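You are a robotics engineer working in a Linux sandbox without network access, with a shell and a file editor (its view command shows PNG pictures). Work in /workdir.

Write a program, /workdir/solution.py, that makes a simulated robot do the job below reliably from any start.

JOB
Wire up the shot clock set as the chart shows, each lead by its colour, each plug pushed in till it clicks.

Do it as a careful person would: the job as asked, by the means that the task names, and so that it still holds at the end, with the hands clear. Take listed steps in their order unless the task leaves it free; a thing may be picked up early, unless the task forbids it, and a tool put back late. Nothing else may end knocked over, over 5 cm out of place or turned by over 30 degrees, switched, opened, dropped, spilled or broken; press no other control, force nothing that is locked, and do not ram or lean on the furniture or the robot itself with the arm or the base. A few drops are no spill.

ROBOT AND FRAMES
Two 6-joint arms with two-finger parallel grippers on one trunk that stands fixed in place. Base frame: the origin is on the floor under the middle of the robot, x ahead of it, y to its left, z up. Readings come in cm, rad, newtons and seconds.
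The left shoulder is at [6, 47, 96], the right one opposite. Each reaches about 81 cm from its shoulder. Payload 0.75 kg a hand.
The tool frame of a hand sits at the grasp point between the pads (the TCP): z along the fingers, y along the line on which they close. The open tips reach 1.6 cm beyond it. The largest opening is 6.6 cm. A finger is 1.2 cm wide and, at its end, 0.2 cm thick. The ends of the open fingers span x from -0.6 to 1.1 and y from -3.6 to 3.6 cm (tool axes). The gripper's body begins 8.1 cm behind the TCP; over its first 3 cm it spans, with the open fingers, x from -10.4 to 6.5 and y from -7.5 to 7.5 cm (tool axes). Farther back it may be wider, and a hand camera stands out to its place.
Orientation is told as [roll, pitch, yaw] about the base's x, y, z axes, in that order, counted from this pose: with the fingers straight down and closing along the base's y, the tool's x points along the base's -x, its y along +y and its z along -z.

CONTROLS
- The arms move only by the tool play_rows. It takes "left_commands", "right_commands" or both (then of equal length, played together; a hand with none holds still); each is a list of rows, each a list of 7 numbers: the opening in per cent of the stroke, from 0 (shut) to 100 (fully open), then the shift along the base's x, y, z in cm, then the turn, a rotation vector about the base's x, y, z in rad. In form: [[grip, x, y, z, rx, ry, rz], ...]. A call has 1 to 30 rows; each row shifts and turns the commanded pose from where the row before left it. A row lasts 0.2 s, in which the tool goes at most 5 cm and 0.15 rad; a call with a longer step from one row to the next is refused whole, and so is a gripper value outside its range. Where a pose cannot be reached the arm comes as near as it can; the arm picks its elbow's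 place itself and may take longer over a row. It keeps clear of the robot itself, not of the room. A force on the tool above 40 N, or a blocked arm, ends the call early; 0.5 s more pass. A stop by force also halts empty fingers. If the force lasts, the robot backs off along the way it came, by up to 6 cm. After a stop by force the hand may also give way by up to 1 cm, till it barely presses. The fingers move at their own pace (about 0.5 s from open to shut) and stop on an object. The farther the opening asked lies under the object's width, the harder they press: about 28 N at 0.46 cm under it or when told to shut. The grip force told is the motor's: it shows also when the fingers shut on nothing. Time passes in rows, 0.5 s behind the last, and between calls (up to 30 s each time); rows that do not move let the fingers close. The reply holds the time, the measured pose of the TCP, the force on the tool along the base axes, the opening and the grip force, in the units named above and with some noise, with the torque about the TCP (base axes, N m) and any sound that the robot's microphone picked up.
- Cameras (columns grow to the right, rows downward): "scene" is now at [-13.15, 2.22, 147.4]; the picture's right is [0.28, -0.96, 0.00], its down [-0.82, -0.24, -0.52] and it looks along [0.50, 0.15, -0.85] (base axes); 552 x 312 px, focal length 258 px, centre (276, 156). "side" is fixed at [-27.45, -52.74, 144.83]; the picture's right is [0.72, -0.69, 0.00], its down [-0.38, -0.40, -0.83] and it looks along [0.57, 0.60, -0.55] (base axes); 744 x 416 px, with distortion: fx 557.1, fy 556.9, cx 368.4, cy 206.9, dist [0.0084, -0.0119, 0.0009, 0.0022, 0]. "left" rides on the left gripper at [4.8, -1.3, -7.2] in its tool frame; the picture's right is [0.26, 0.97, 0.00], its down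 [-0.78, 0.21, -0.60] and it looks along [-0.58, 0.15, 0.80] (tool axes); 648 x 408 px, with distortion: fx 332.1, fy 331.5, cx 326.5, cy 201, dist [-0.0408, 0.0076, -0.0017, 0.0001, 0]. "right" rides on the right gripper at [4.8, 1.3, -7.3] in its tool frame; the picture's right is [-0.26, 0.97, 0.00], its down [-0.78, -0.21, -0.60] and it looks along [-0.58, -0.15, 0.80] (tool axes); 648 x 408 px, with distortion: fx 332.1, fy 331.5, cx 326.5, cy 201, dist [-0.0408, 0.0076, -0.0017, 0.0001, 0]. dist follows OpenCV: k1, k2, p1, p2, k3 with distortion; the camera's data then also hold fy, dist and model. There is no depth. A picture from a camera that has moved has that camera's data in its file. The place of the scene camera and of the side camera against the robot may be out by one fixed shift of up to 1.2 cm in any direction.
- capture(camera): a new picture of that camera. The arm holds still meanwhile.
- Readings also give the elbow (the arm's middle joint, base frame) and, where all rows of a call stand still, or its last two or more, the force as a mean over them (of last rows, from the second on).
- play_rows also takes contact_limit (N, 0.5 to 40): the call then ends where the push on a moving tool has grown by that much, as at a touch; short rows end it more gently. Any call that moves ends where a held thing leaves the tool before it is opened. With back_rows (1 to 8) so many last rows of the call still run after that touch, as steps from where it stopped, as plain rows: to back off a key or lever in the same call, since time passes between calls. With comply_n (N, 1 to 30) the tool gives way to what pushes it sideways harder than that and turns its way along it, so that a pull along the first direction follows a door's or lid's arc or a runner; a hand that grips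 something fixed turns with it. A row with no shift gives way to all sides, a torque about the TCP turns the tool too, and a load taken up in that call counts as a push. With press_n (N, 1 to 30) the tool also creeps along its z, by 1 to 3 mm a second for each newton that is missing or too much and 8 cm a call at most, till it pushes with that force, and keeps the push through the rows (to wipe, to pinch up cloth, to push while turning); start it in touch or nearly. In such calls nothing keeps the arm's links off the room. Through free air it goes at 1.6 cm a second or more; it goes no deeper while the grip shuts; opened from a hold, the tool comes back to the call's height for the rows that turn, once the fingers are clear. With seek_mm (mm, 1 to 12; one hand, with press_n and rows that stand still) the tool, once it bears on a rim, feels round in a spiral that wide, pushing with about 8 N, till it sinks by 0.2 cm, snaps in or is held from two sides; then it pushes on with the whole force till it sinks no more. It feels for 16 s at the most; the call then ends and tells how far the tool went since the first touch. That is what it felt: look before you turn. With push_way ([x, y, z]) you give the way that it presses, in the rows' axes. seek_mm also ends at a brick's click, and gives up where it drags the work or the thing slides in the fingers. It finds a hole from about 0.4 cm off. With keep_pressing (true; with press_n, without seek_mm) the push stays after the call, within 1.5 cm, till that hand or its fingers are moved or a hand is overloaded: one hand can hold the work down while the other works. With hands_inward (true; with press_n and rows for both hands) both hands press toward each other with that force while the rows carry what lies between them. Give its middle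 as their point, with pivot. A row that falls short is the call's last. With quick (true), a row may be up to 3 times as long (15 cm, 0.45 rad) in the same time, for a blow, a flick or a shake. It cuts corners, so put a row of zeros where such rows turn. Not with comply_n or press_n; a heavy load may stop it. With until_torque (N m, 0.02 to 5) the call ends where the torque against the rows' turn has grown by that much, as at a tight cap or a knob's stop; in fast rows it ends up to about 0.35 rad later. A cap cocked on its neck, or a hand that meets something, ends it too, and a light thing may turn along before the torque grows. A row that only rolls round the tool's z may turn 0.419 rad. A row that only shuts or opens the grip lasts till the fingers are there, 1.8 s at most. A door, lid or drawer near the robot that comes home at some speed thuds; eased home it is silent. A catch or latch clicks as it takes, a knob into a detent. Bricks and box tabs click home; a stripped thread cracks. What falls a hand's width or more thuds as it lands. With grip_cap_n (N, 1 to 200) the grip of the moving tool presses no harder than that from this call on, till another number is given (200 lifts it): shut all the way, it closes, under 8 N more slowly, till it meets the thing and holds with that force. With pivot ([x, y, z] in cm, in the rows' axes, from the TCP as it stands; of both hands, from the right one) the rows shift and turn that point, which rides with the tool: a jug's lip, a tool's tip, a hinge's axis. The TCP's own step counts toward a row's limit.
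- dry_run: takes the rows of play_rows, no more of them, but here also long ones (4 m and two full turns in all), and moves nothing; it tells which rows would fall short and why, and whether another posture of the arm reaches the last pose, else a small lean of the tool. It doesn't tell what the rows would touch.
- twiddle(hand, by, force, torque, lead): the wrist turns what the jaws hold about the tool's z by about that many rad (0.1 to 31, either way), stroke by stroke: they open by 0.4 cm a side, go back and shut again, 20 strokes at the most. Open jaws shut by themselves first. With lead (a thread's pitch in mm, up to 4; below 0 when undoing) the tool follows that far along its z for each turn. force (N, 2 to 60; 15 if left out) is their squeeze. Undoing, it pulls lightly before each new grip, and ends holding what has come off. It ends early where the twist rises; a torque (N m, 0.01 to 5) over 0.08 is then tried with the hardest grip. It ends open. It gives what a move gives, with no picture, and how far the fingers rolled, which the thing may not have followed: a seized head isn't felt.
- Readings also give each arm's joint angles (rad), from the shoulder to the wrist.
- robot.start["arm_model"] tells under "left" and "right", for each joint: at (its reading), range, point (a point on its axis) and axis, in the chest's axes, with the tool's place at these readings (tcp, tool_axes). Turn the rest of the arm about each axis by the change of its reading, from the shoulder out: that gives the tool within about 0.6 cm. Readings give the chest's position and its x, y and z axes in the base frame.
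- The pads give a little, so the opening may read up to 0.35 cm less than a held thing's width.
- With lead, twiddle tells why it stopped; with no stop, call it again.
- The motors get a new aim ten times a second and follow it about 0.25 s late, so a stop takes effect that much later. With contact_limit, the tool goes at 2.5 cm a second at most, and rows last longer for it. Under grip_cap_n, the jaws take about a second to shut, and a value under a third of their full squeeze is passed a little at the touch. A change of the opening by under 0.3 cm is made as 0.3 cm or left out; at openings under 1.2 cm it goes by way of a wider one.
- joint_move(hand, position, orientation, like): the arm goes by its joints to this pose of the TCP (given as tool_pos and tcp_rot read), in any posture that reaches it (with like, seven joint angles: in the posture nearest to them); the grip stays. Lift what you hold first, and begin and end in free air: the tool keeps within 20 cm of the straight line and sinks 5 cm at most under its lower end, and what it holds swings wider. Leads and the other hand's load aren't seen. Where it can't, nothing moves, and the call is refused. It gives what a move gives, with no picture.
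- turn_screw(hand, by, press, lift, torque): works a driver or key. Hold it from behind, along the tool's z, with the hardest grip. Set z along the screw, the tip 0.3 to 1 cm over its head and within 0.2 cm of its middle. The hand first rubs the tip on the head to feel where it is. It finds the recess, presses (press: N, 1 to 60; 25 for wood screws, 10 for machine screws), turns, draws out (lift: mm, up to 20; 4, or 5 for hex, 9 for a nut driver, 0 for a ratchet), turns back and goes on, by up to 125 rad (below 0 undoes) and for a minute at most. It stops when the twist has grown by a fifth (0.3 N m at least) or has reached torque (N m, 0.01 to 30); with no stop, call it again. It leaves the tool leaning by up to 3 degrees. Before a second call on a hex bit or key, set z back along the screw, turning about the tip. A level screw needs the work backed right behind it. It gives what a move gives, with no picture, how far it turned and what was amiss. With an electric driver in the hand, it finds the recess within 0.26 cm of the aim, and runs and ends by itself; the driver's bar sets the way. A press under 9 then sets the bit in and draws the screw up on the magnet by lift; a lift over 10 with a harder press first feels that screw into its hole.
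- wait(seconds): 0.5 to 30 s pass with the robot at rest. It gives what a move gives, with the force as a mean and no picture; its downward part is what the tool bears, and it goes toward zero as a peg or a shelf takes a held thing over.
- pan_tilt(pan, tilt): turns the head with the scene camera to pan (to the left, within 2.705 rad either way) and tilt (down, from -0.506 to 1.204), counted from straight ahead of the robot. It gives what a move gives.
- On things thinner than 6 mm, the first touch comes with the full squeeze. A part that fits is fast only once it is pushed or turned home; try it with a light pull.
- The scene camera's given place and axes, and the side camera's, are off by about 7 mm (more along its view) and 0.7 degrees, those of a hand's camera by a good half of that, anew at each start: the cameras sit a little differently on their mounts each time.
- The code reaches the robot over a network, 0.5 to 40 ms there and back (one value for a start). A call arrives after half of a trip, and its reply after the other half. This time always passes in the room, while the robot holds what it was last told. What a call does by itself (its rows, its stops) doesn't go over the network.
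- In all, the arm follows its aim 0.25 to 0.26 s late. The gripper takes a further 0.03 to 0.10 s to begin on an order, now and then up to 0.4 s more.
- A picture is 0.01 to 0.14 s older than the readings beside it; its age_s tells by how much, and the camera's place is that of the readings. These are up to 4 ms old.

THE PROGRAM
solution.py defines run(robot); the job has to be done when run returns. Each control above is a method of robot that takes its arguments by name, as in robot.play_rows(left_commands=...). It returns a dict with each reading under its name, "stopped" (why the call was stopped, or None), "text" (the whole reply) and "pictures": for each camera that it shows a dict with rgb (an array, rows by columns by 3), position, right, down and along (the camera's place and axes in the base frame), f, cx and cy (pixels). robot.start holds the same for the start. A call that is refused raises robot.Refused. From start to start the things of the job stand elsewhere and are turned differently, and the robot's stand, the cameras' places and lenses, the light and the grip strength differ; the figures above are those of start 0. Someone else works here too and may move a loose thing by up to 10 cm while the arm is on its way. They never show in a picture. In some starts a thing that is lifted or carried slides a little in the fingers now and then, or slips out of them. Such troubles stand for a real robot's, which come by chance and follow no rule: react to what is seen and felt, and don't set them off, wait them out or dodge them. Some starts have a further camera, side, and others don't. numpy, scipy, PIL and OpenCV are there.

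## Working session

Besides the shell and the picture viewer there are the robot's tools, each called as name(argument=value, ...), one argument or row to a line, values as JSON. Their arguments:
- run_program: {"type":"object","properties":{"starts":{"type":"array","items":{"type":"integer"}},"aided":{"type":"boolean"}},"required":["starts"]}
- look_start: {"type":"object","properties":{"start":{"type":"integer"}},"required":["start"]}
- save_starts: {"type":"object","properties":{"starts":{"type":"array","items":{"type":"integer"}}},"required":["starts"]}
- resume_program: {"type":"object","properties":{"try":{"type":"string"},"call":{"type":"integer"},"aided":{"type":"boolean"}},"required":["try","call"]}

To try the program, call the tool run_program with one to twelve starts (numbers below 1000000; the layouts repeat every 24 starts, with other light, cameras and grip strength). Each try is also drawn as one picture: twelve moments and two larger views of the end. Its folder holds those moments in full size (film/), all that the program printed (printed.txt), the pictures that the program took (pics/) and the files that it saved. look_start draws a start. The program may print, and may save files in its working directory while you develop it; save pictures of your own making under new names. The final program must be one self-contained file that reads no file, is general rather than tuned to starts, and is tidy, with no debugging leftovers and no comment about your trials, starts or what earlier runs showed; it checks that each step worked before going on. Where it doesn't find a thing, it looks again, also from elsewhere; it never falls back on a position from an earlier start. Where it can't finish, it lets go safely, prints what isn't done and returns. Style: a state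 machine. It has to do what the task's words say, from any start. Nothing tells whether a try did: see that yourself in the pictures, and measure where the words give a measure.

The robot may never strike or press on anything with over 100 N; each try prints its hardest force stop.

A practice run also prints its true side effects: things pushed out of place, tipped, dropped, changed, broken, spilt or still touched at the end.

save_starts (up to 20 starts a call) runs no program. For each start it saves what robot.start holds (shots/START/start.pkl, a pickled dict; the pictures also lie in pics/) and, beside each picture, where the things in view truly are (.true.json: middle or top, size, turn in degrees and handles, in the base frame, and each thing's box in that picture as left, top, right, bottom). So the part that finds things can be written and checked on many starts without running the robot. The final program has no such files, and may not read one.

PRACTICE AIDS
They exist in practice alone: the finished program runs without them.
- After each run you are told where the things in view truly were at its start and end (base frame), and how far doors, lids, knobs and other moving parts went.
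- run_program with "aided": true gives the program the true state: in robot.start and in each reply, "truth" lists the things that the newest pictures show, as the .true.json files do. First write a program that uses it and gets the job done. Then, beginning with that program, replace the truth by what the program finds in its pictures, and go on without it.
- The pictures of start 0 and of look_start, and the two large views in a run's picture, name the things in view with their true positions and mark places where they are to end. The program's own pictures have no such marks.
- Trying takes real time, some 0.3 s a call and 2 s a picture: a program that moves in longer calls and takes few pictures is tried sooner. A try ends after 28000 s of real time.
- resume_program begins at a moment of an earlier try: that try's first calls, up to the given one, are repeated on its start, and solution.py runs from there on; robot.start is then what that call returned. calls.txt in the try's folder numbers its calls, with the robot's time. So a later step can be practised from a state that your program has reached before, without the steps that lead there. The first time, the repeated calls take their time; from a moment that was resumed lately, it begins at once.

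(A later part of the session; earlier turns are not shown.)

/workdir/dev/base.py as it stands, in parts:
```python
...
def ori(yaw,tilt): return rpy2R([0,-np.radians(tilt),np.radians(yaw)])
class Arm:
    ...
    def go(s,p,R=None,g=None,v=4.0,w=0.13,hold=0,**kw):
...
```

run_program(
  starts=[3],
  aided=true,
)

```text
start 3: the program ran to its end; ended at 22 s after 29 calls; force stops 0; side effects: none; picture: runs/003_start3/film.png
truly, at the start (base frame, cm): blue lead middle [44.8, 30.7, 73.3]; blue plug middle [39.7, 46.8, 73.8], turned 13.0 degrees; blue plug middle [43.8, 47.7, 73.7], turned 2.0 degrees; red lead middle [34.4, 22.5, 73.4]; red plug middle [30.3, 38.8, 73.7], turned 21.0 degrees; red plug middle [34.2, 39.6, 73.7], turned 24.0 degrees; yellow lead middle [44.3, 20.1, 73.4]; yellow plug middle [41.1, 36.7, 73.7], turned 35.0 degrees; yellow plug middle [45.4, 37.1, 73.7], turned 6.0 degrees; white lead middle [38.3, -26.7, 74.3]; white plug middle [42.3, -11.9, 74.8], turned -2.0 degrees; game horn middle [54.5, 39.3, 79.8], turned -88.0 degrees; shot clock middle [55.2, 23.4, 80.8], turned -88.0 degrees; possession arrow middle [57.1, -23.6, 79.8], turned -88.0 degrees; hand switch board middle [38.4, -23.8, 73.5], turned -92.0 degrees
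truly, at the end (base frame, cm): blue lead middle [44.8, 30.7, 73.3]; blue plug middle [39.7, 46.8, 73.8], turned 13.0 degrees; blue plug middle [43.8, 47.7, 73.7], turned 2.0 degrees; red lead middle [34.4, 22.5, 73.4]; red plug middle [30.3, 38.8, 73.7], turned 21.0 degrees; red plug middle [34.2, 39.6, 73.7], turned 24.0 degrees; yellow lead middle [44.3, 20.1, 73.4]; yellow plug middle [41.1, 36.7, 73.7], turned 35.0 degrees; yellow plug middle [45.4, 37.1, 73.7], turned 6.0 degrees; white lead middle [38.3, -26.7, 74.3]; white plug middle [42.3, -11.9, 74.8], turned -2.0 degrees; game console middle [56.4, -0.1, 77.3], turned -88.0 degrees; hand switch middle [35.3, -11.7, 75.3], turned -92.0 degrees; shot clock set board middle [56.2, 6.4, 73.5], turned -88.0 degrees; hand switch board middle [38.4, -23.8, 73.5], turned -92.0 degrees; possession arrow middle [57.1, -23.6, 79.8], turned -88.0 degrees
02  0.01] [-0.8 -0.3  0.2] F [ -6.9 -10.7   2.3] w 6.6 None t 21.8 []
[{'name': 'blue lead', 'centre': [44.8, 30.7, 73.3], 'corners': [[40.4, 43.6, 73.8], [44.2, 19.1, 73.4], [48.0, 19.4, 73.2], [44.5, 44.5, 73.7]], 'top_z': 73.8}, {'name': 'blue plug', 'centre': [39.7, 46.8, 73.8], 'size': [1.4, 1.4, 7.0], 'yaw': 13.0, 'tilt': 90, 'foot_top_z': [72.9, 74.6]}, {'name': 'blue plug', 'centre': [43.8, 47.7, 73.7], 'size': [1.4, 1.4, 7.0], 'yaw': 2.0, 'tilt': 90, 'foot_top_z': [73.0, 74.4]}, {'name': 'red lead', 'centre': [34.4, 22.5, 73.4], 'corners': [[31.0, 35.5, 73.7], [33.6, 11.0, 73.5], [37.8, 11.7, 73.2], [34.9, 36.4, 73.7]], 'top_z': 73.7}, {'name': 'red plug', 'centre': [30.3, 38.8, 73.7], 'size': [1.4, 1.4, 7.0], 'yaw': 21.0, 'tilt': 90, 'foot_top_z': [73.0, 74.4]}, {'name': 'red plug', 'centre': [34.2, 39.6, 73.7], 'size': [1.4, 1.4, 7.0], 'yaw': 24.0, 'tilt':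 90, 'foot_top_z': [73.0, 74.4]}, {'name': 'yellow lead', 'centre': [44.3, 20.1, 73.4], 'corners': [[41.5, 33.4, 73.7], [43.0, 8.8, 73.5], [47.3, 9.1, 73.2], [45.7, 33.8, 73.7]], 'top_z': 73.7}, {'name': 'yellow plug', 'centre': [41.1, 36.7, 73.7], 'size': [1.4, 1.4, 7.0], 'yaw': 35.0, 'tilt': 90, 'foot_top_z': [73.0, 74.4]}, {'name': 'yellow plug', 'centre': [45.4, 37.1, 73.7], 'size': [1.4, 1.4, 7.0], 'yaw': 6.0, 'tilt': 90, 'foot_top_z': [73.0, 74.5]}, {'name': 'white lead', 'centre': [38.3, -26.7, 74.3], 'corners': [[35.7, -35.7, 74.3], [40.4, -35.9, 74.3], [42.2, -15.2, 74.8], [35.2, -15.0, 75.1]], 'top_z': 75.1}, {'name': 'white plug', 'centre': [42.3, -11.9, 74.8], 'size': [1.4, 1.4, 7.0], 'yaw': -2.0, 'tilt': 90, 'foot_top_z': [74.0, 75.5]}, {'name': 'game console', 'centre': [56.4, -0.1, 77.3], 'size': [25.0, 9.5, 6.5], 'yaw': -88.0, 'tilt': 0, 'foot_top_z': [74.0, 80.5]}, {'name': 'hand switch', 'centre': [35.3, -11.7, 75.3], 'size': [7.0, 3.2, 2.6], 'yaw': -92.0, 'tilt': 0, 'foot_top_z': [74.0, 76.6]}, {'name': 'shot clock set board', 'centre': [56.2, 6.4, 73.5], 'size': [80.0, 12.0, 1.0], 'yaw': -88.0, 'tilt': 0, 'foot_top_z': [73.0, 74.0]}, {'name': 'hand switch board', 'centre': [38.4, -23.8, 73.5], 'size': [36.0, 15.0, 1.0], 'yaw': -92.0, 'tilt': 0, 'foot_top_z': [73.0, 74.0]}, {'name': 'possession arrow', 'centre': [57.1, -23.6, 79.8], 'size': [16.0, 9.0, 11.5], 'yaw': -88.0, 'tilt': 0, 'foot_top_z': [74.0, 85.5]}]
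right hand would fall short: row 1 (row 1: joint 2 at its end (1 is at the shoulder); short by 19.0 cm and 0.0 rad; no clear posture reaches the last pose from here)
```

```bash
cd /workdir; ls runs/003_start3 runs/003_start3/pics; cat runs/003_start3/calls.txt | head -40 | cut -c1-150; grep -v "^\[{" runs/003_start3/printed.txt | cut -c1-250 | head -90
```

```text
runs/003_start3:
calls.txt
film
film.png
pics
printed.txt
solution.py

runs/003_start3/pics:
000_left.json
000_left.png
000_right.json
000_right.png
000_scene.json
000_scene.png
000_side.json
000_side.png
002_left.json
002_left.png
004_left.json
004_left.png
008_left.json
008_left.png
010_left.json
010_left.png
012_left.json
012_left.png
014_left.json
014_left.png
018_left.json
018_left.png
020_left.json
020_left.png
022_left.json
022_left.png
023_side.json
023_side.png
028_right.json
028_right.png
030_right.json
030_right.png
031_side.json
031_side.png
1 1.8 s play_rows
2 1.8 s capture
3 3.4 s play_rows
4 3.4 s capture
5 4.5 s play_rows
6 5.6 s play_rows
7 5.6 s capture
8 6.7 s play_rows
9 6.7 s capture
10 7.8 s play_rows
11 7.8 s capture
12 8.8 s play_rows
13 8.8 s capture
14 10.7 s play_rows
15 13.8 s play_rows
16 13.8 s capture
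17 14.9 s play_rows
18 14.9 s capture
19 15.7 s play_rows
20 15.7 s capture
21 15.7 s capture
22 17.0 s play_rows
23 18.9 s play_rows
24 20.2 s play_rows
25 20.2 s capture
26 21.8 s play_rows
27 21.8 s capture
28 21.8 s capture
29 21.8 s dry_run
go left [38. 38. 92.] err [-0.06  0.07  0.37] [ 0.1 -0.4  0.1] F [ 1.2 -1.5  5.4] w 6.6 None t 1.8 []
time_s: 1.8
left_tool_pos: [37.94, 38.07, 92.37]
left_tcp_rot: [0.002, -0.53, 0.0]
left_force: [1.2, -1.5, 5.4]
left_torque: [0.16, 0.16, 0.12]
left_gripper_width: 6.6
left_grip_force: 0.0
left_joint angles: [0.389, -0.234, 0.0, 2.403, -0.407, 0.51, 0.7]
left_elbow: [4.99, 47.4, 126.59]
right_tool_pos: [39.5, -47.01, 103.51]
right_tcp_rot: [0.0, 0.014, 0.002]
right_force: [1.3, -0.1, 1.9]
right_torque: [0.05, 0.14, -0.01]
right_gripper_width: 6.6
right_grip_force: 0.1
right_joint angles: [0.0, -0.066, 0.0, 1.733, 0.0, 1.491, -0.002]
right_elbow: [9.9, -47.0, 126.3]
left joints allow a turn about the tool's z of: [3.665, -2.269]
chest position: [-0.0, 0.02, 95.99]
chest axes: [[1.0, 0.0, 0.0], [0.0, 1.0, 0.0], [0.0, 0.0, 1.0]]
head pan, tilt: [-0.007, 0.984]
dict_keys(['stopped', 'text', 'time_s', 'left_tool_pos', 'left_tcp_rot', 'left_force', 'left_torque', 'left_gripper_width', 'left_grip_force', 'left_joint angles', 'left_elbow', 'right_tool_pos', 'right_tcp_rot', 'right_force', 'right_torque', 'right
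taken
dict_keys(['stopped', 'text', 'taken', 'truth', 'pictures'])
go left [43. 39. 79.] err [-0.43  0.06  0.04] [ 0.3 -0.  -0.2] F [-8.4  0.9  3.5] w 1.68 None t 3.4 []
go left [43. 39. 79.] err [-0.32 -0.01  0.08] [ 0.1 -0.3 -0.1] F [-5.6  1.7  3.1] w 6.57 None t 4.5 []
go left [44. 28. 79.] err [-0.58  0.18  0.1 ] [ 0.3 -0.1 -0.1] F [-6.3  4.   4. ] w 6.57 None t 5.6 []
go left [44. 19. 79.] err [-0.51  0.29  0.03] [ 0.6 -0.2 -0.1] F [-6.5  7.2  3.6] w 6.57 None t 6.7 []
go left [44.  8. 79.] err [-0.33  0.45 -0.21] [ 0.8 -0.2 -0.1] F [-6.4 10.2  2.9] w 6.57 None t 7.8 []
go left [44.  0. 79.] err [-0.51  0.58 -0.46] [ 0.9 -0.2 -0.3] F [-8.6 13.7  2.9] w 6.57 None t 8.8 []
go left [38. 20. 92.] err [ 0.15 -0.02 -0.76] [ 1.1 -0.   0.3] F [ 5.9 -9.9 -1.9] w 6.57 None t 10.7 []
go left [33. 40. 90.] err [ 0.26 -0.17  0.11] [ 1.1  0.4 -0.5] F [ 5.3 -3.1 -0.6] w 6.57 None t 13.8 []
go left [34.2 39.  80. ] err [-0.01  0.1   0.39] [ 0.8  0.3 -0.2] F [-0.5 -0.6  3.2] w 6.57 None t 14.9 []
go left [34.2 39.  76.5] err [0.   0.11 0.46] [ 0.8  0.1 -0.2] F [ 2.7 -2.2  3.6] w 3.27 None t 15.7 []
go left [34.2 39.  90. ] err [-0.28  0.5  -0.5 ] [ 1.7  1.4 -0.4] F [-1.5  0.  -7. ] w 3.27 None t 17.0 []
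go right [ 40. -24.  92.] err [-0.23 -0.23 -0.03] [-0.3 -0.1 -0.3] F [-2.3 -1.9  2.6] w 6.6 None t 18.9 []
go right [ 46. -24.  80.] err [-0.32 -0.23  0.21] [-0.8 -0.  -0.2] F [-6.9 -2.7  4.1] w 6.6 None t 20.2 []
go right [46. -6. 80.] err [-0.27 -0.02  0.01] [-0.8 -0.3  0.2] F [ -6.9 -10.7   2.3] w 6.6 None t 21.8 []
right hand would fall short: row 1 (row 1: joint 2 at its end (1 is at the shoulder); short by 19.0 cm and 0.0 rad; no clear posture reaches the last pose from here)
```

View /workdir/runs/003_start3/film.png

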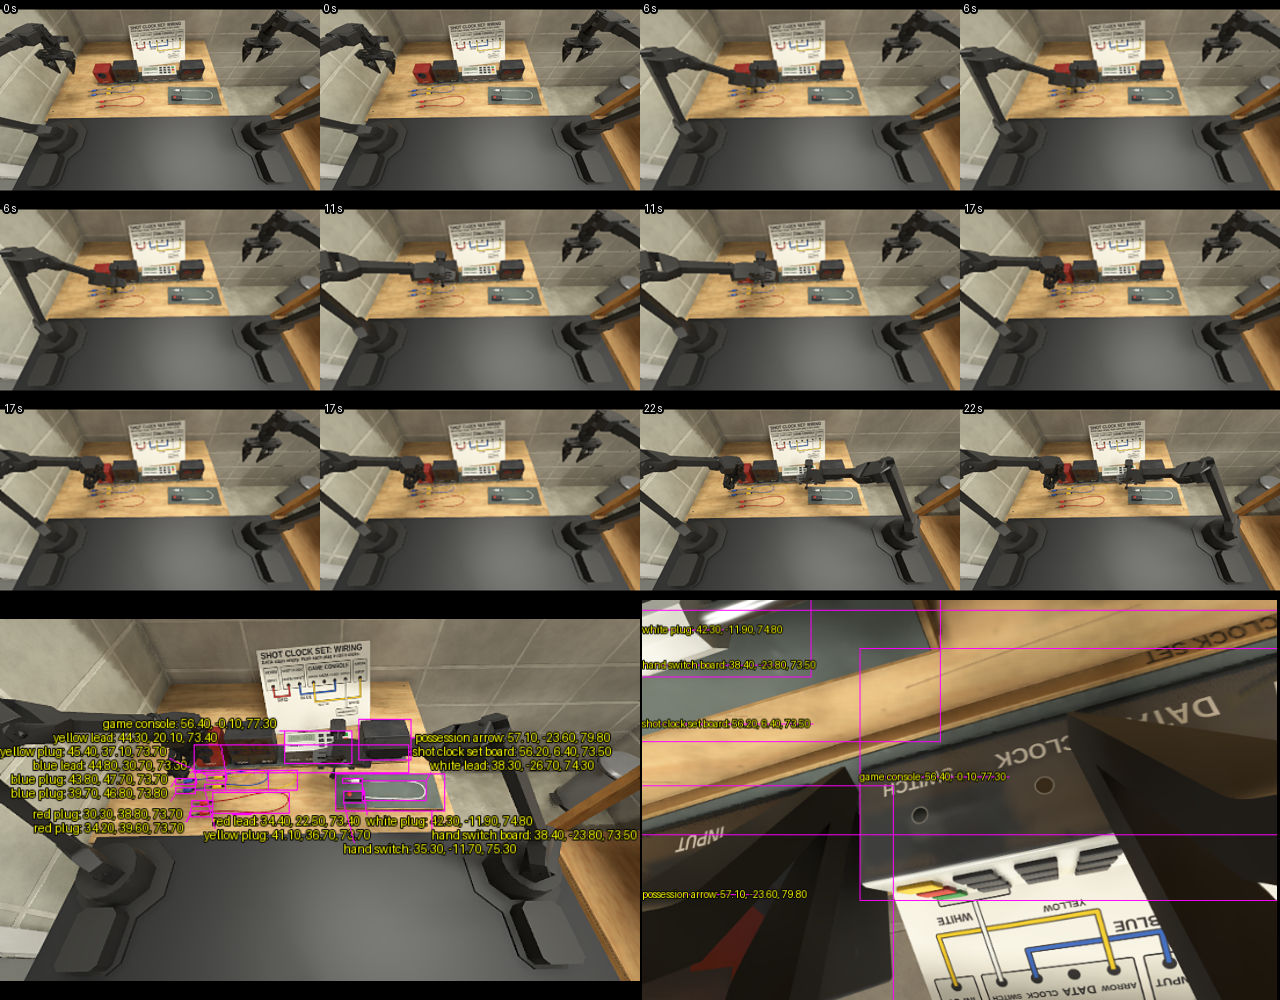

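```bash
cd /workdir; cat > dev/mont.py <<'E'
import sys,cv2,numpy as np
# usage: mont.py out cols scale flip files...
out,cols,sc,flip=sys.argv[1],int(sys.argv[2]),float(sys.argv[3]),int(sys.argv[4])
ims=[]
for f in sys.argv[5:]:
    p=cv2.imread(f)
    if flip and ('left' in f.split('/')[-1] or 'right' in f.split('/')[-1]): p=p[::-1,::-1].copy()
    p=cv2.resize(p,(int(648*sc),int(408*sc)),interpolation=cv2.INTER_CUBIC if sc>1 else cv2.INTER_AREA)
    cv2.putText(p,f.split('/')[-1][:-4],(5,15),0,0.5,(0,255,255),1)
    ims.append(p)
while len(ims)%cols: ims.append(ims[0]*0)
cv2.imwrite(out,np.vstack([np.hstack(ims[j:j+cols]) for j in range(0,len(ims),cols)]))
E
P=runs/003_start3/pics; python3 dev/mont.py dev/a.png 2 1.2 1 $P/002_left.png $P/004_left.png $P/008_left.png $P/010_left.png $P/012_left.png $P/014_left.png;  python3 dev/mont.py dev/b.png 2 1.2 1 $P/018_left.png $P/020_left.png $P/022_left.png $P/023_side.png $P/028_right.png $P/030_right.png
```

```text
(no output)
```

View /workdir/dev/a.png

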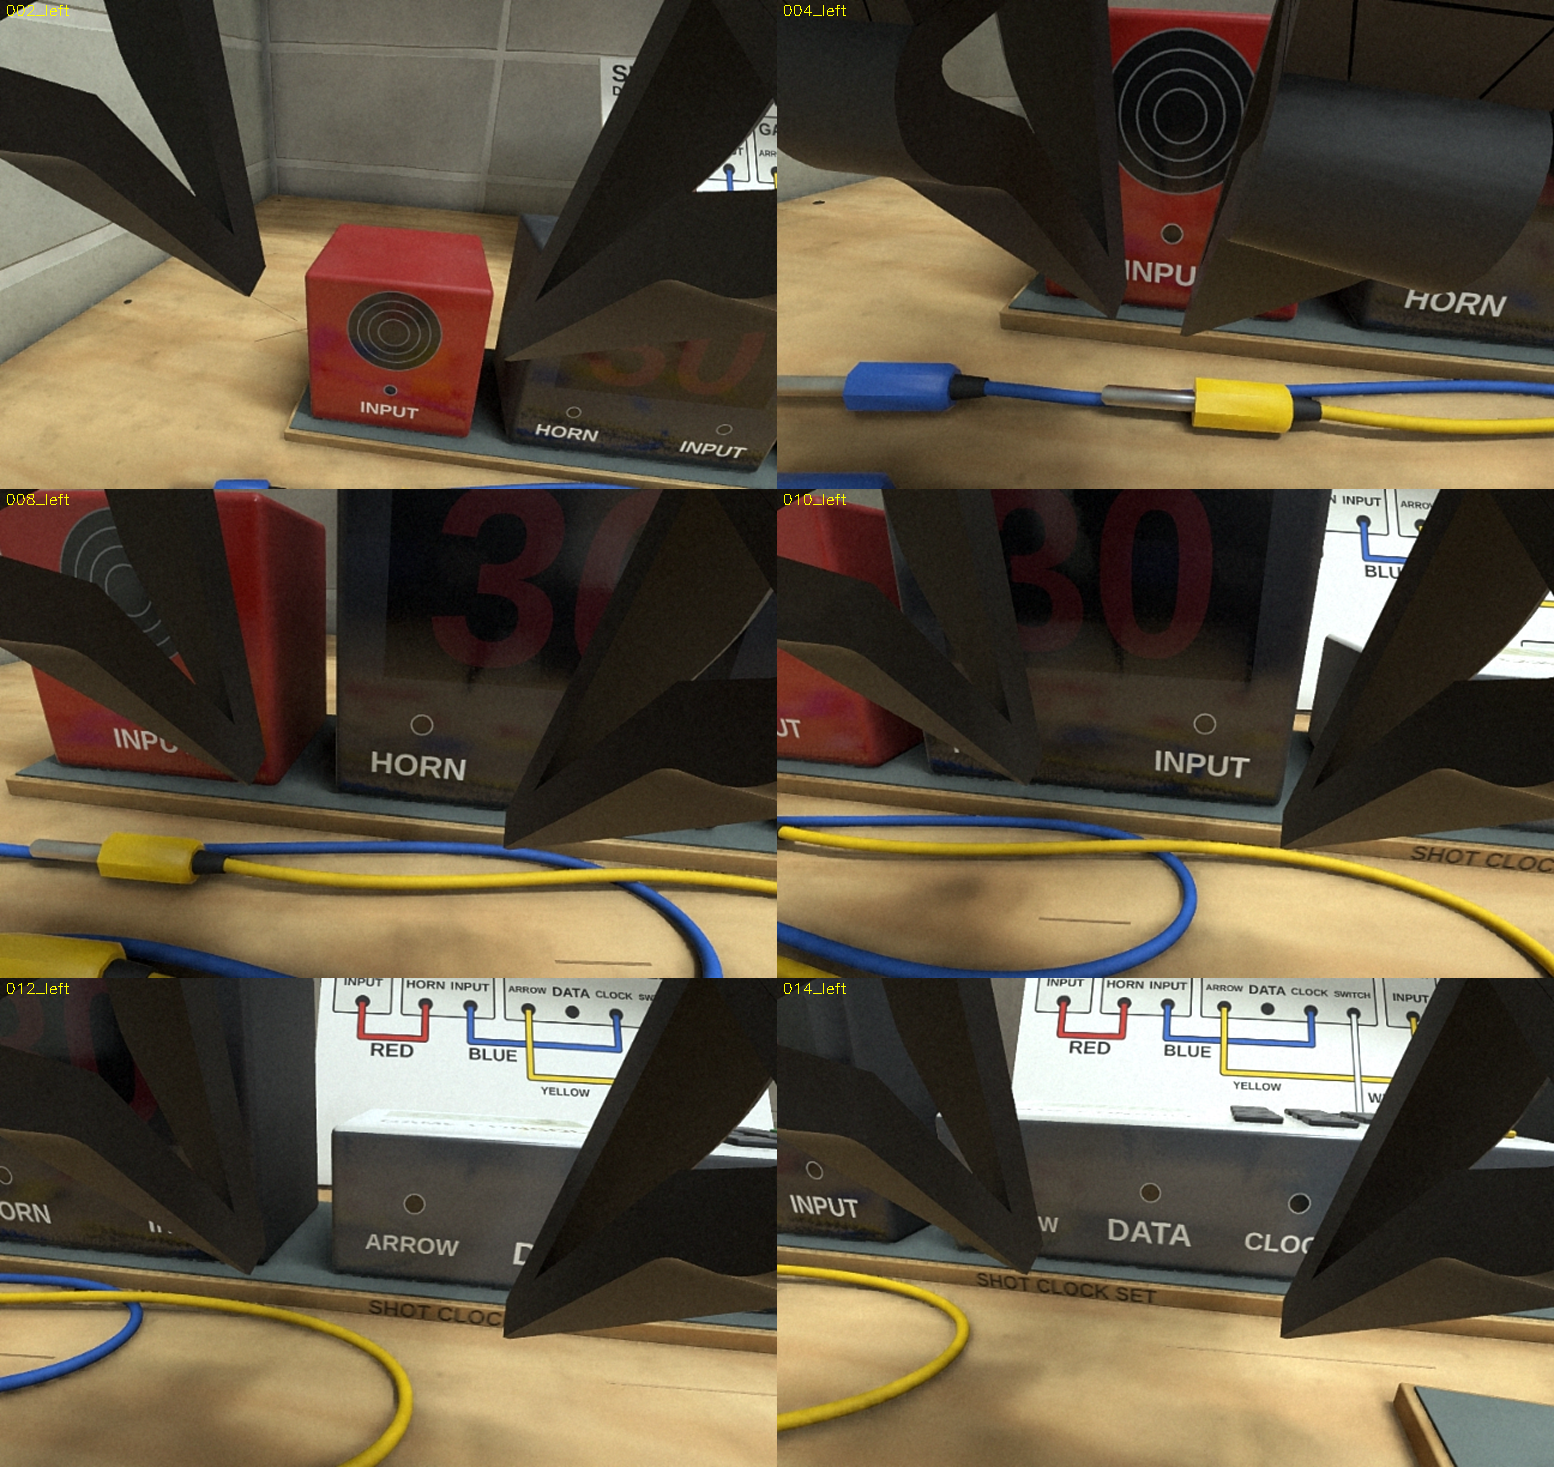

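View /workdir/dev/b.png

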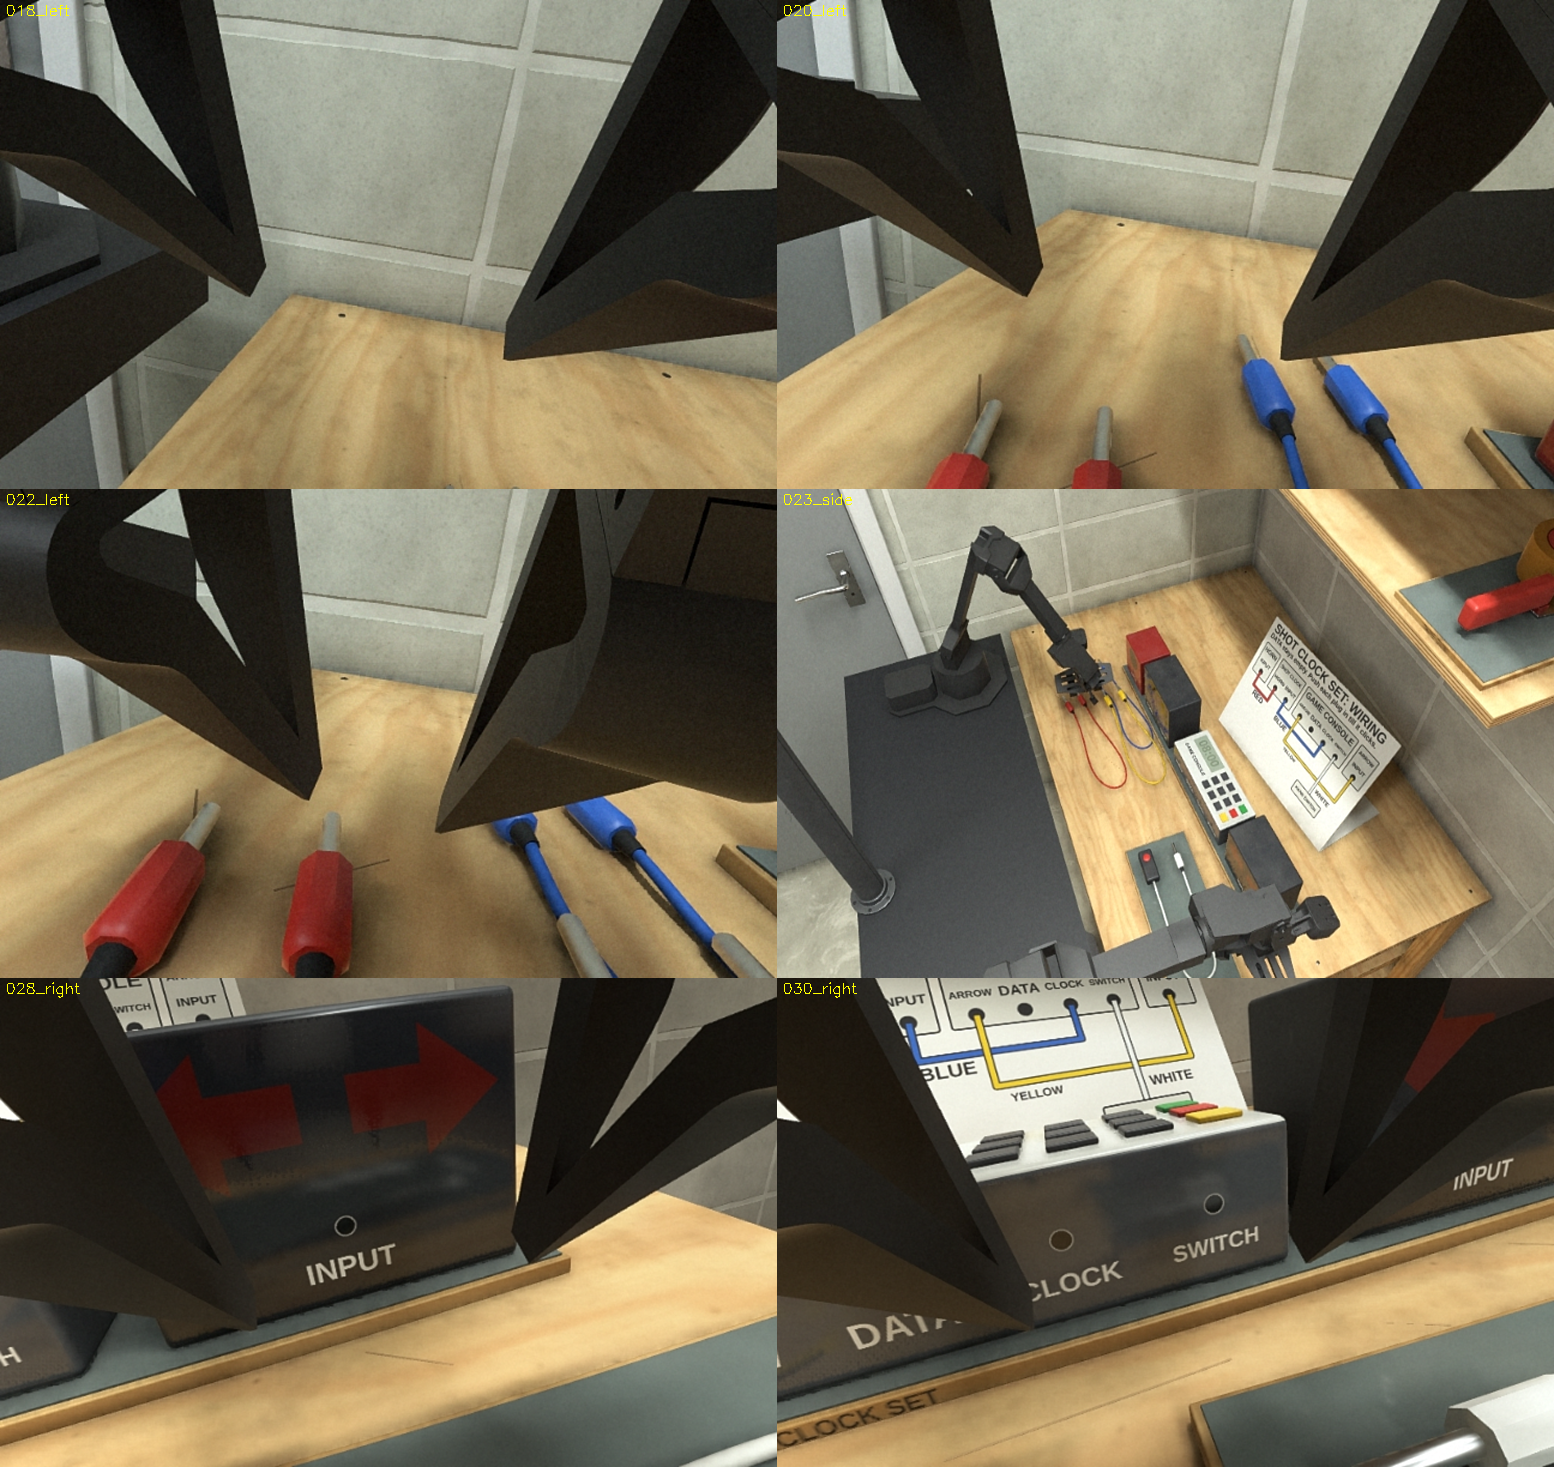

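```bash
cd /workdir; cat > dev/geo.py <<'E'
import pickle, numpy as np, cv2, json
from scipy.optimize import least_squares
names=['game horn','shot clock','game console','possession arrow','shot clock set board']
D={}
for i in range(24):
    if i==2: continue
    for c in ('scene','side','left','right'):
        for th in json.load(open(f'shots/{i}/pics/000_{c}.true.json'))['things']:
            if th['name'] in names: D[i,th['name']]=th
ids=sorted({k[0] for k in D})
def f(x):
    loc=np.vstack([x[:8].reshape(4,2),[0,0]]); r=[]
    for (i,n),th in D.items():
        px,py,a=x[8+3*ids.index(i):][:3]; l=loc[names.index(n)]
        r+=[(px+np.cos(a)*l[0]-np.sin(a)*l[1]-th['centre'][0])/.03,(py+np.sin(a)*l[0]+np.cos(a)*l[1]-th['centre'][1])/.03,(np.degrees(a)-90-th['yaw'])/.6]
    return np.array(r)
x=least_squares(f,np.r_[0,33,0,17,0,-6,0,-30,np.tile([55,0,0],len(ids))]).x
print(x[:8].reshape(4,2).round(3),np.abs(f(x)).max())
print({i:(x[8+3*k:][:2].round(2).tolist(),np.degrees(x[10+3*k]).round(2).item()) for k,i in enumerate(ids)})
E
python3 dev/geo.py
```

```text
[[ -0.301  32.993]
 [ -0.291  17.001]
 [ -0.054  -6.5  ]
 [ -0.324 -30.016]] 2.312453405478365
{0: ([49.69, 4.2], 2.75), 1: ([56.11, -0.63], -2.24), 3: ([56.18, 6.39], 2.38), 4: ([56.71, 4.5], -1.37), 5: ([58.85, -0.39], 0.81), 6: ([51.72, 4.26], 1.21), 7: ([54.8, 7.33], 2.98), 8: ([53.32, 2.81], 1.09), 9: ([55.41, 3.4], -2.27), 10: ([60.29, -0.4], -1.96), 11: ([54.17, 3.23], -1.66), 12: ([49.0, 6.32], 1.94), 13: ([56.59, 1.71], 1.37), 14: ([53.48, 0.51], 0.67), 15: ([57.5, -0.9], -1.36), 16: ([56.95, -0.7], -1.62), 17: ([55.0, 2.6], 0.35), 18: ([54.08, 3.0], -1.06), 19: ([56.52, 1.0], -1.56), 20: ([56.82, 2.31], -2.39), 21: ([53.54, -4.2], -0.11), 22: ([56.69, 5.6], 0.68), 23: ([56.79, 0.3], -2.03)}
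```

```bash
cd /workdir; cat > dev/cam.py <<'E'
import numpy as np, cv2, json, pickle
from scipy.spatial.transform import Rotation as Rot
def load(path):
    j=json.load(open(path[:-4]+'.json')); j['rgb']=cv2.imread(path)[:,:,::-1].copy()
    for k in ('position','right','down','along'): j[k]=np.array(j[k])
    return j
class Cam:
    def __init__(s,p):
        s.rgb=p['rgb']; s.t=np.array(p['position'],float)
        s.R=Rot.from_matrix(np.array([p['right'],p['down'],p['along']]).T).as_matrix()
        s.K=np.array([[p['f'],0,p['cx']],[0,p.get('fy',p['f']),p['cy']],[0,0,1.]]); s.d=np.array(p.get('dist',[0]*5),float)
    def proj(s,X,R=None,t=None):
        R=s.R if R is None else R; t=s.t if t is None else t
        c=(np.asarray(X,float)-t)@R; z=np.maximum(c[...,2],1e-3); x=c[...,0]/z; y=c[...,1]/z
        r2=np.minimum(x*x+y*y,3); k1,k2,p1,p2,k3=s.d; g=1+k1*r2+k2*r2**2
        xd=x*g+2*p1*x*y+p2*(r2+2*x*x); yd=y*g+p1*(r2+2*y*y)+2*p2*x*y
        return np.stack([s.K[0,0]*xd+s.K[0,2],s.K[1,1]*yd+s.K[1,2]],-1)
    def ray(s,uv,R=None):
        R=s.R if R is None else R
        n=cv2.undistortPoints(np.asarray(uv,float).reshape(-1,1,2),s.K,s.d).reshape(-1,2)
        return np.c_[n,np.ones(len(n))]@R.T
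def setframe(x,y,a):
    R=Rot.from_euler('z',a,degrees=True).as_matrix(); return R,np.array([x,y,0])+R@[-4.8,0,0]
def rect(cam,y0,y1,z0,z1,res,R=None,t=None,img=None):
    Y,Z=np.meshgrid(np.arange(y0,y1,-res),np.arange(z0,z1,-res))
    uv=cam.proj(np.stack([0*Y,Y,Z],-1),R,t).astype('float32')
    return cv2.remap(cam.rgb if img is None else img,uv[...,0],uv[...,1],cv2.INTER_CUBIC)
E
cat > dev/t1.py <<'E'
import sys; sys.path.insert(0,'dev')
from cam import *
import glob
RS,tS=setframe(56.18,6.39,2.38)
out=[]
for n in ('002_left','004_left','008_left','010_left','012_left','014_left','028_right','030_right'):
    c=Cam(load(f'runs/003_start3/pics/{n}.png')); c.t=RS.T@(c.t-tS); c.R=RS.T@c.R
    im=rect(c,41,-41,81,72,0.05)[:,:,::-1].copy()
    for y in (38.5,27.5,25,9,6,-19,-22,-38): cv2.line(im,(int((41-y)/.05),0),(int((41-y)/.05),180),(0,255,0))
    for z in (74,77.5): cv2.line(im,(0,int((81-z)/.05)),(2000,int((81-z)/.05)),(0,255,0))
    out.append(im)
cv2.imwrite('dev/a.png',np.vstack(out))
E
python3 dev/t1.py
```

```text
(no output)
```

View /workdir/dev/a.png

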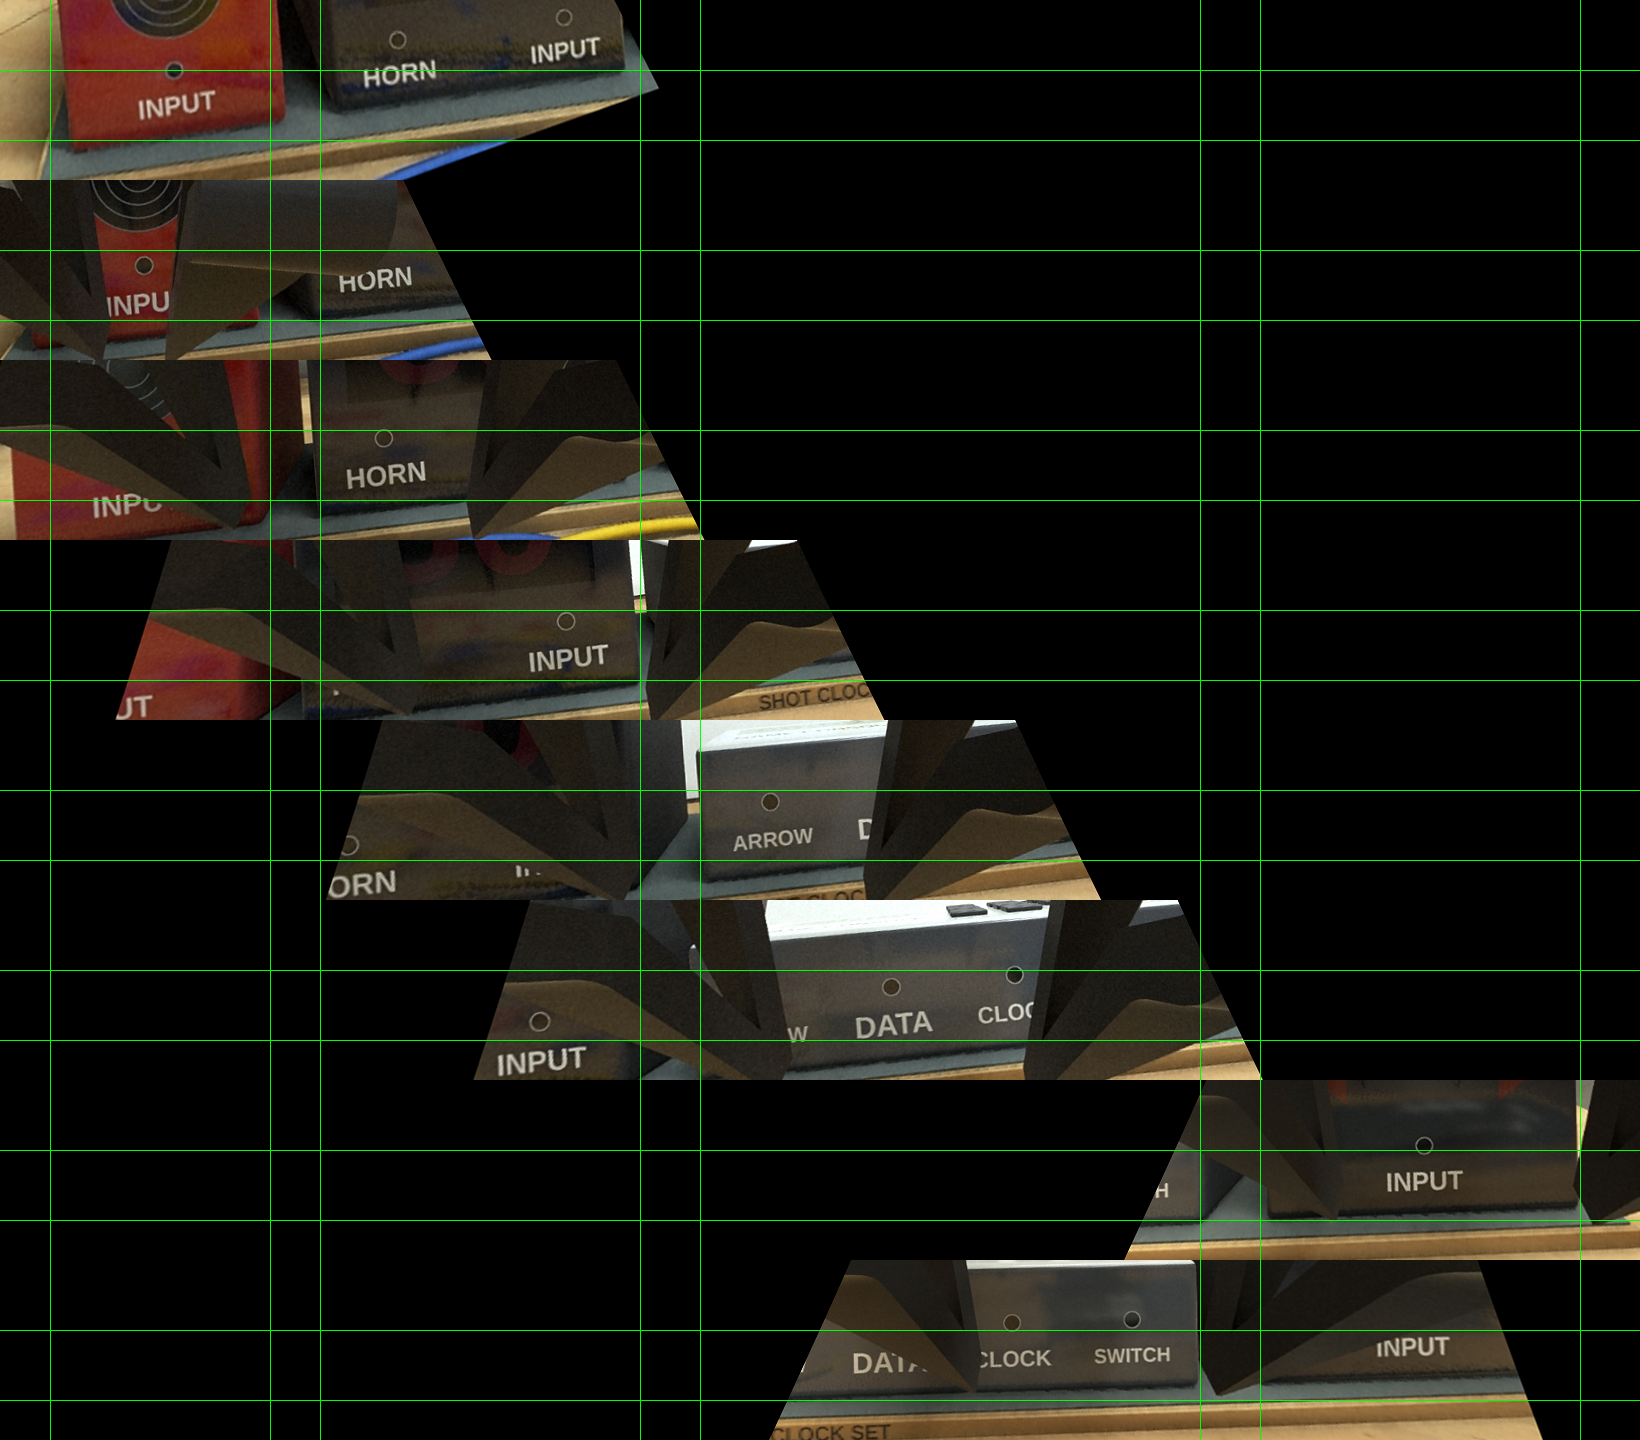

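```bash
cd /workdir; cat > dev/kin.py <<'E'
import numpy as np, pickle
from scipy.spatial.transform import Rotation as Rot
from base import *
J=[0,1,3,4,5,6]
def rv(v): return cv2.Rodrigues(np.asarray(v,float))[0]
class Kin:
    def __init__(s,start,side):
        m=start['arm_model'][side]; c=np.array(start['chest position'])
        s.at=np.array(m['at'])[J]; s.lim=np.array(m['range'])[J]; s.pt=np.array(m['point'])[J]+c
        a=np.array(m['axis'])[J]; s.ax=a/np.linalg.norm(a,axis=1)[:,None]
        s.p=np.array(m['tcp'])+c; s.R=Rot.from_matrix(np.array(m['tool_axes']).T).as_matrix()
    def fk(s,q,jac=False):
        R=np.eye(3); t=np.zeros(3); ax=[];pt=[]
        for i in range(6):
            ax.append(R@s.ax[i]); pt.append(R@s.pt[i]+t)
            Ri=rv(s.ax[i]*(q[i]-s.at[i])); t=t+R@(s.pt[i]-Ri@s.pt[i]); R=R@Ri
        p=R@s.p+t; R=R@s.R
        if not jac: return p,R
        ax=np.array(ax); return p,R,np.vstack([np.cross(ax,p-np.array(pt)).T,ax.T]),np.array(pt)
    def ik(s,p,R,q):
        q=np.array(q,float)
        for _ in range(60):
            p1,R1,Jm,_=s.fk(q,True); e=np.r_[p-p1,20*cv2.Rodrigues(R@R1.T)[0].ravel()]
            if np.abs(e).max()<1e-3: break
            Jm[3:]*=20; d=np.linalg.solve(Jm.T@Jm+0.05*np.eye(6),Jm.T@e); q+=d*min(1,0.3/np.abs(d).max())
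        return q,np.abs(e).max()
if __name__=='__main__':
    np.set_printoptions(precision=2,suppress=True,linewidth=150)
    st=pickle.load(open('shots/3/start.pkl','rb')); k=Kin(st,'left')
    print(k.fk(np.array([0.389, -0.234, 2.403, -0.407, 0.51, 0.7])))
    for side,ys in (('left',(40,33,25,16,5,-8,-14)),('right',(8,0,-8,-15,-24,-34))):
      k=Kin(st,side)
      for x in (40,47,54):
        for y in ys:
            q,e=k.ik(np.array([x,y,95]),ori(0,0),k.at)
            for z,t in zip(np.linspace(95,78.3,10),np.linspace(0,30,10)): q,e=k.ik(np.array([x,y,z]),ori(0,t),q)
            print(side,x,y,np.degrees(q).round(),round(e,2))
    k=Kin(st,'left')
    for x in (24,33,45):
        for y in (47,33,20):
            q,e=k.ik(np.array([x,y,95]),ori(0,0),k.at)
            for a in np.linspace(0,1,20): q,e=k.ik(np.array([x,y,95-20*a]),ori(95*a,30*a),q)
            print('pick',x,y,np.degrees(q).round(),round(e,2))
E
python3 dev/kin.py
```

```text
(array([38.01, 38.08, 92.45]), array([[-0.86, -0.  ,  0.51],
       [-0.  ,  1.  ,  0.  ],
       [-0.51,  0.  , -0.86]]))
left 40 40 [  16.   15.  142. -129.   10.  144.] 0.0
left 40 33 [ 30.  18. 137. -94.  15. 121.] 0.0
left 40 25 [ 43.  23. 126. -69.  21. 106.] 0.0
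left 40 16 [ 52.  30. 111. -52.  30.  96.] 0.0
left 40 5 [ 60.  43.  85. -39.  43.  87.] 0.0
left 40 -8 [ 66.  87.  -4. -27.  85.  66.] 0.0
left 40 -14 [ 69.  84.   2. -26.  83.  68.] 4.41
left 47 40 [ 13.  22. 128. -83.   6.  94.] 0.0
left 47 33 [ 24.  24. 123. -67.  13.  88.] 0.0
left 47 25 [ 35.  29. 113. -54.  21.  84.] 0.0
left 47 16 [ 45.  36.  98. -44.  31.  80.] 0.0
left 47 5 [ 54.  49.  72. -34.  45.  75.] 0.0
left 47 -8 [ 61.  87.  -4. -25.  82.  60.] 1.99
left 47 -14 [ 63.  86.  -3. -24.  82.  62.] 6.3
left 54 40 [ 10.  30. 112. -31.  10.  39.] 0.0
left 54 33 [ 20.  32. 107. -39.  16.  56.] 0.0
left 54 25 [ 30.  36.  98. -39.  24.  63.] 0.0
left 54 16 [ 39.  44.  83. -34.  34.  65.] 0.0
left 54 5 [ 48.  59.  53. -28.  51.  62.] 0.0
left 54 -8 [ 55.  73.  23. -24.  67.  60.] 4.62
left 54 -14 [ 58.  72.  25. -23.  67.  62.] 8.62
right 40 8 [ 66.  71.  27. -29.  71.  73.] 0.0
right 40 0 [ 63.  50.  70. -35.  51.  83.] 0.0
right 40 -8 [ 58.  39.  93. -42.  39.  89.] 0.0
right 40 -15 [ 53.  31. 109. -51.  31.  95.] 0.0
right 40 -24 [ 44.  24. 125. -67.  22. 105.] 0.0
right 40 -34 [ 28.  17. 138. -98.  14. 123.] 0.0
right 47 8 [ 61.  74.  22. -26.  70.  66.] 2.07
right 47 0 [ 57.  58.  55. -31.  54.  72.] 0.0
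right 47 -8 [ 51.  45.  81. -37.  41.  77.] 0.0
right 47 -15 [ 46.  37.  97. -43.  32.  80.] 0.0
right 47 -24 [ 37.  30. 112. -53.  22.  84.] 0.0
right 47 -34 [ 23.  24. 124. -69.  12.  89.] 0.0
right 54 8 [ 55.  78.  14. -23.  71.  58.] 4.84
right 54 0 [ 51.  75.  19. -25.  68.  57.] 0.0
right 54 -8 [ 46.  53.  63. -30.  46.  64.] 0.0
right 54 -15 [ 40.  45.  81. -34.  35.  65.] 0.0
right 54 -24 [ 31.  37.  97. -38.  25.  63.] 0.0
right 54 -34 [ 19.  31. 108. -39.  15.  54.] 0.0
pick 24 47 [ 28.  21. 149. -45.  36. 166.] 0.0
pick 24 33 [ 52.  27. 130. -21.  50. 164.] 0.0
pick 24 20 [ 63.  38. 104. -12.  66. 165.] 0.0
pick 33 47 [ 20.  26. 132. -42.  43. 151.] 0.0
pick 33 33 [ 41.  33. 116. -25.  56. 154.] 0.0
pick 33 20 [ 53.  44.  91. -16.  72. 157.] 0.0
pick 45 47 [ 14.  37. 105. -36.  54. 135.] 0.0
pick 45 33 [ 31.  44.  90. -26.  66. 141.] 0.0
pick 45 20 [ 43.  57.  63. -20.  83. 144.] 0.0
```

```bash
cd /workdir; cat dev/base.py > solution.py; cat >> solution.py <<'E'
def oriR(yaw,tilt,roll): return Rot.from_euler('z',yaw,degrees=True).as_matrix()@Rot.from_euler('x',roll,degrees=True).as_matrix()@ori(0,tilt)
def run(robot):
    L=Arm(robot,'left'); Rr=Arm(robot,'right')
    th=[t for t in robot.start['truth'] if t['name']=='shot clock'][0]
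    a=th['yaw']+90; RS=Rot.from_euler('z',a,degrees=True).as_matrix(); tS=np.r_[th['centre'][:2],0]-RS@[4.5,17,0]
    rng=np.random.default_rng(int(th['centre'][0]*10)); log=[]
    Rr.go([36,-40,100],ori(0,0))
    def cap(A,cam=None):
        d=robot.capture(camera=cam or A.side); log.append(dict(side=A.side,cam=cam or A.side,p=A.p,R=A.R,q=A.d[A.side+'_joint angles'],cp=A.cp,cR=A.cR,pic=d['pictures'][cam or A.side],F=A.F))
    for A,ys in ((L,(33,21,13,2.5)),(Rr,(-3.5,-9.5,-15.5,-30))):
        A.go(tS+RS@[-14,ys[0],94],ori(a,10))
        for y in ys:
            for dx,z,t in ((-12,88,10),(-11,81,25),(-7,79,30),(-4.5,79,30)):
                A.go(tS+RS@[dx,y+rng.uniform(-1,1),z],oriR(a+rng.uniform(-10,10)*(dx<-10),t,0)); cap(A)
            A.go(tS+RS@[-12,y,84],ori(a,25))
        A.go([36,40 if A is L else -40,100],ori(0,0))
    pickle.dump(dict(log=log,start={k:v for k,v in robot.start.items() if k!='pictures'}),open('log.pkl','wb'))
E
```

```text
(no output)
```

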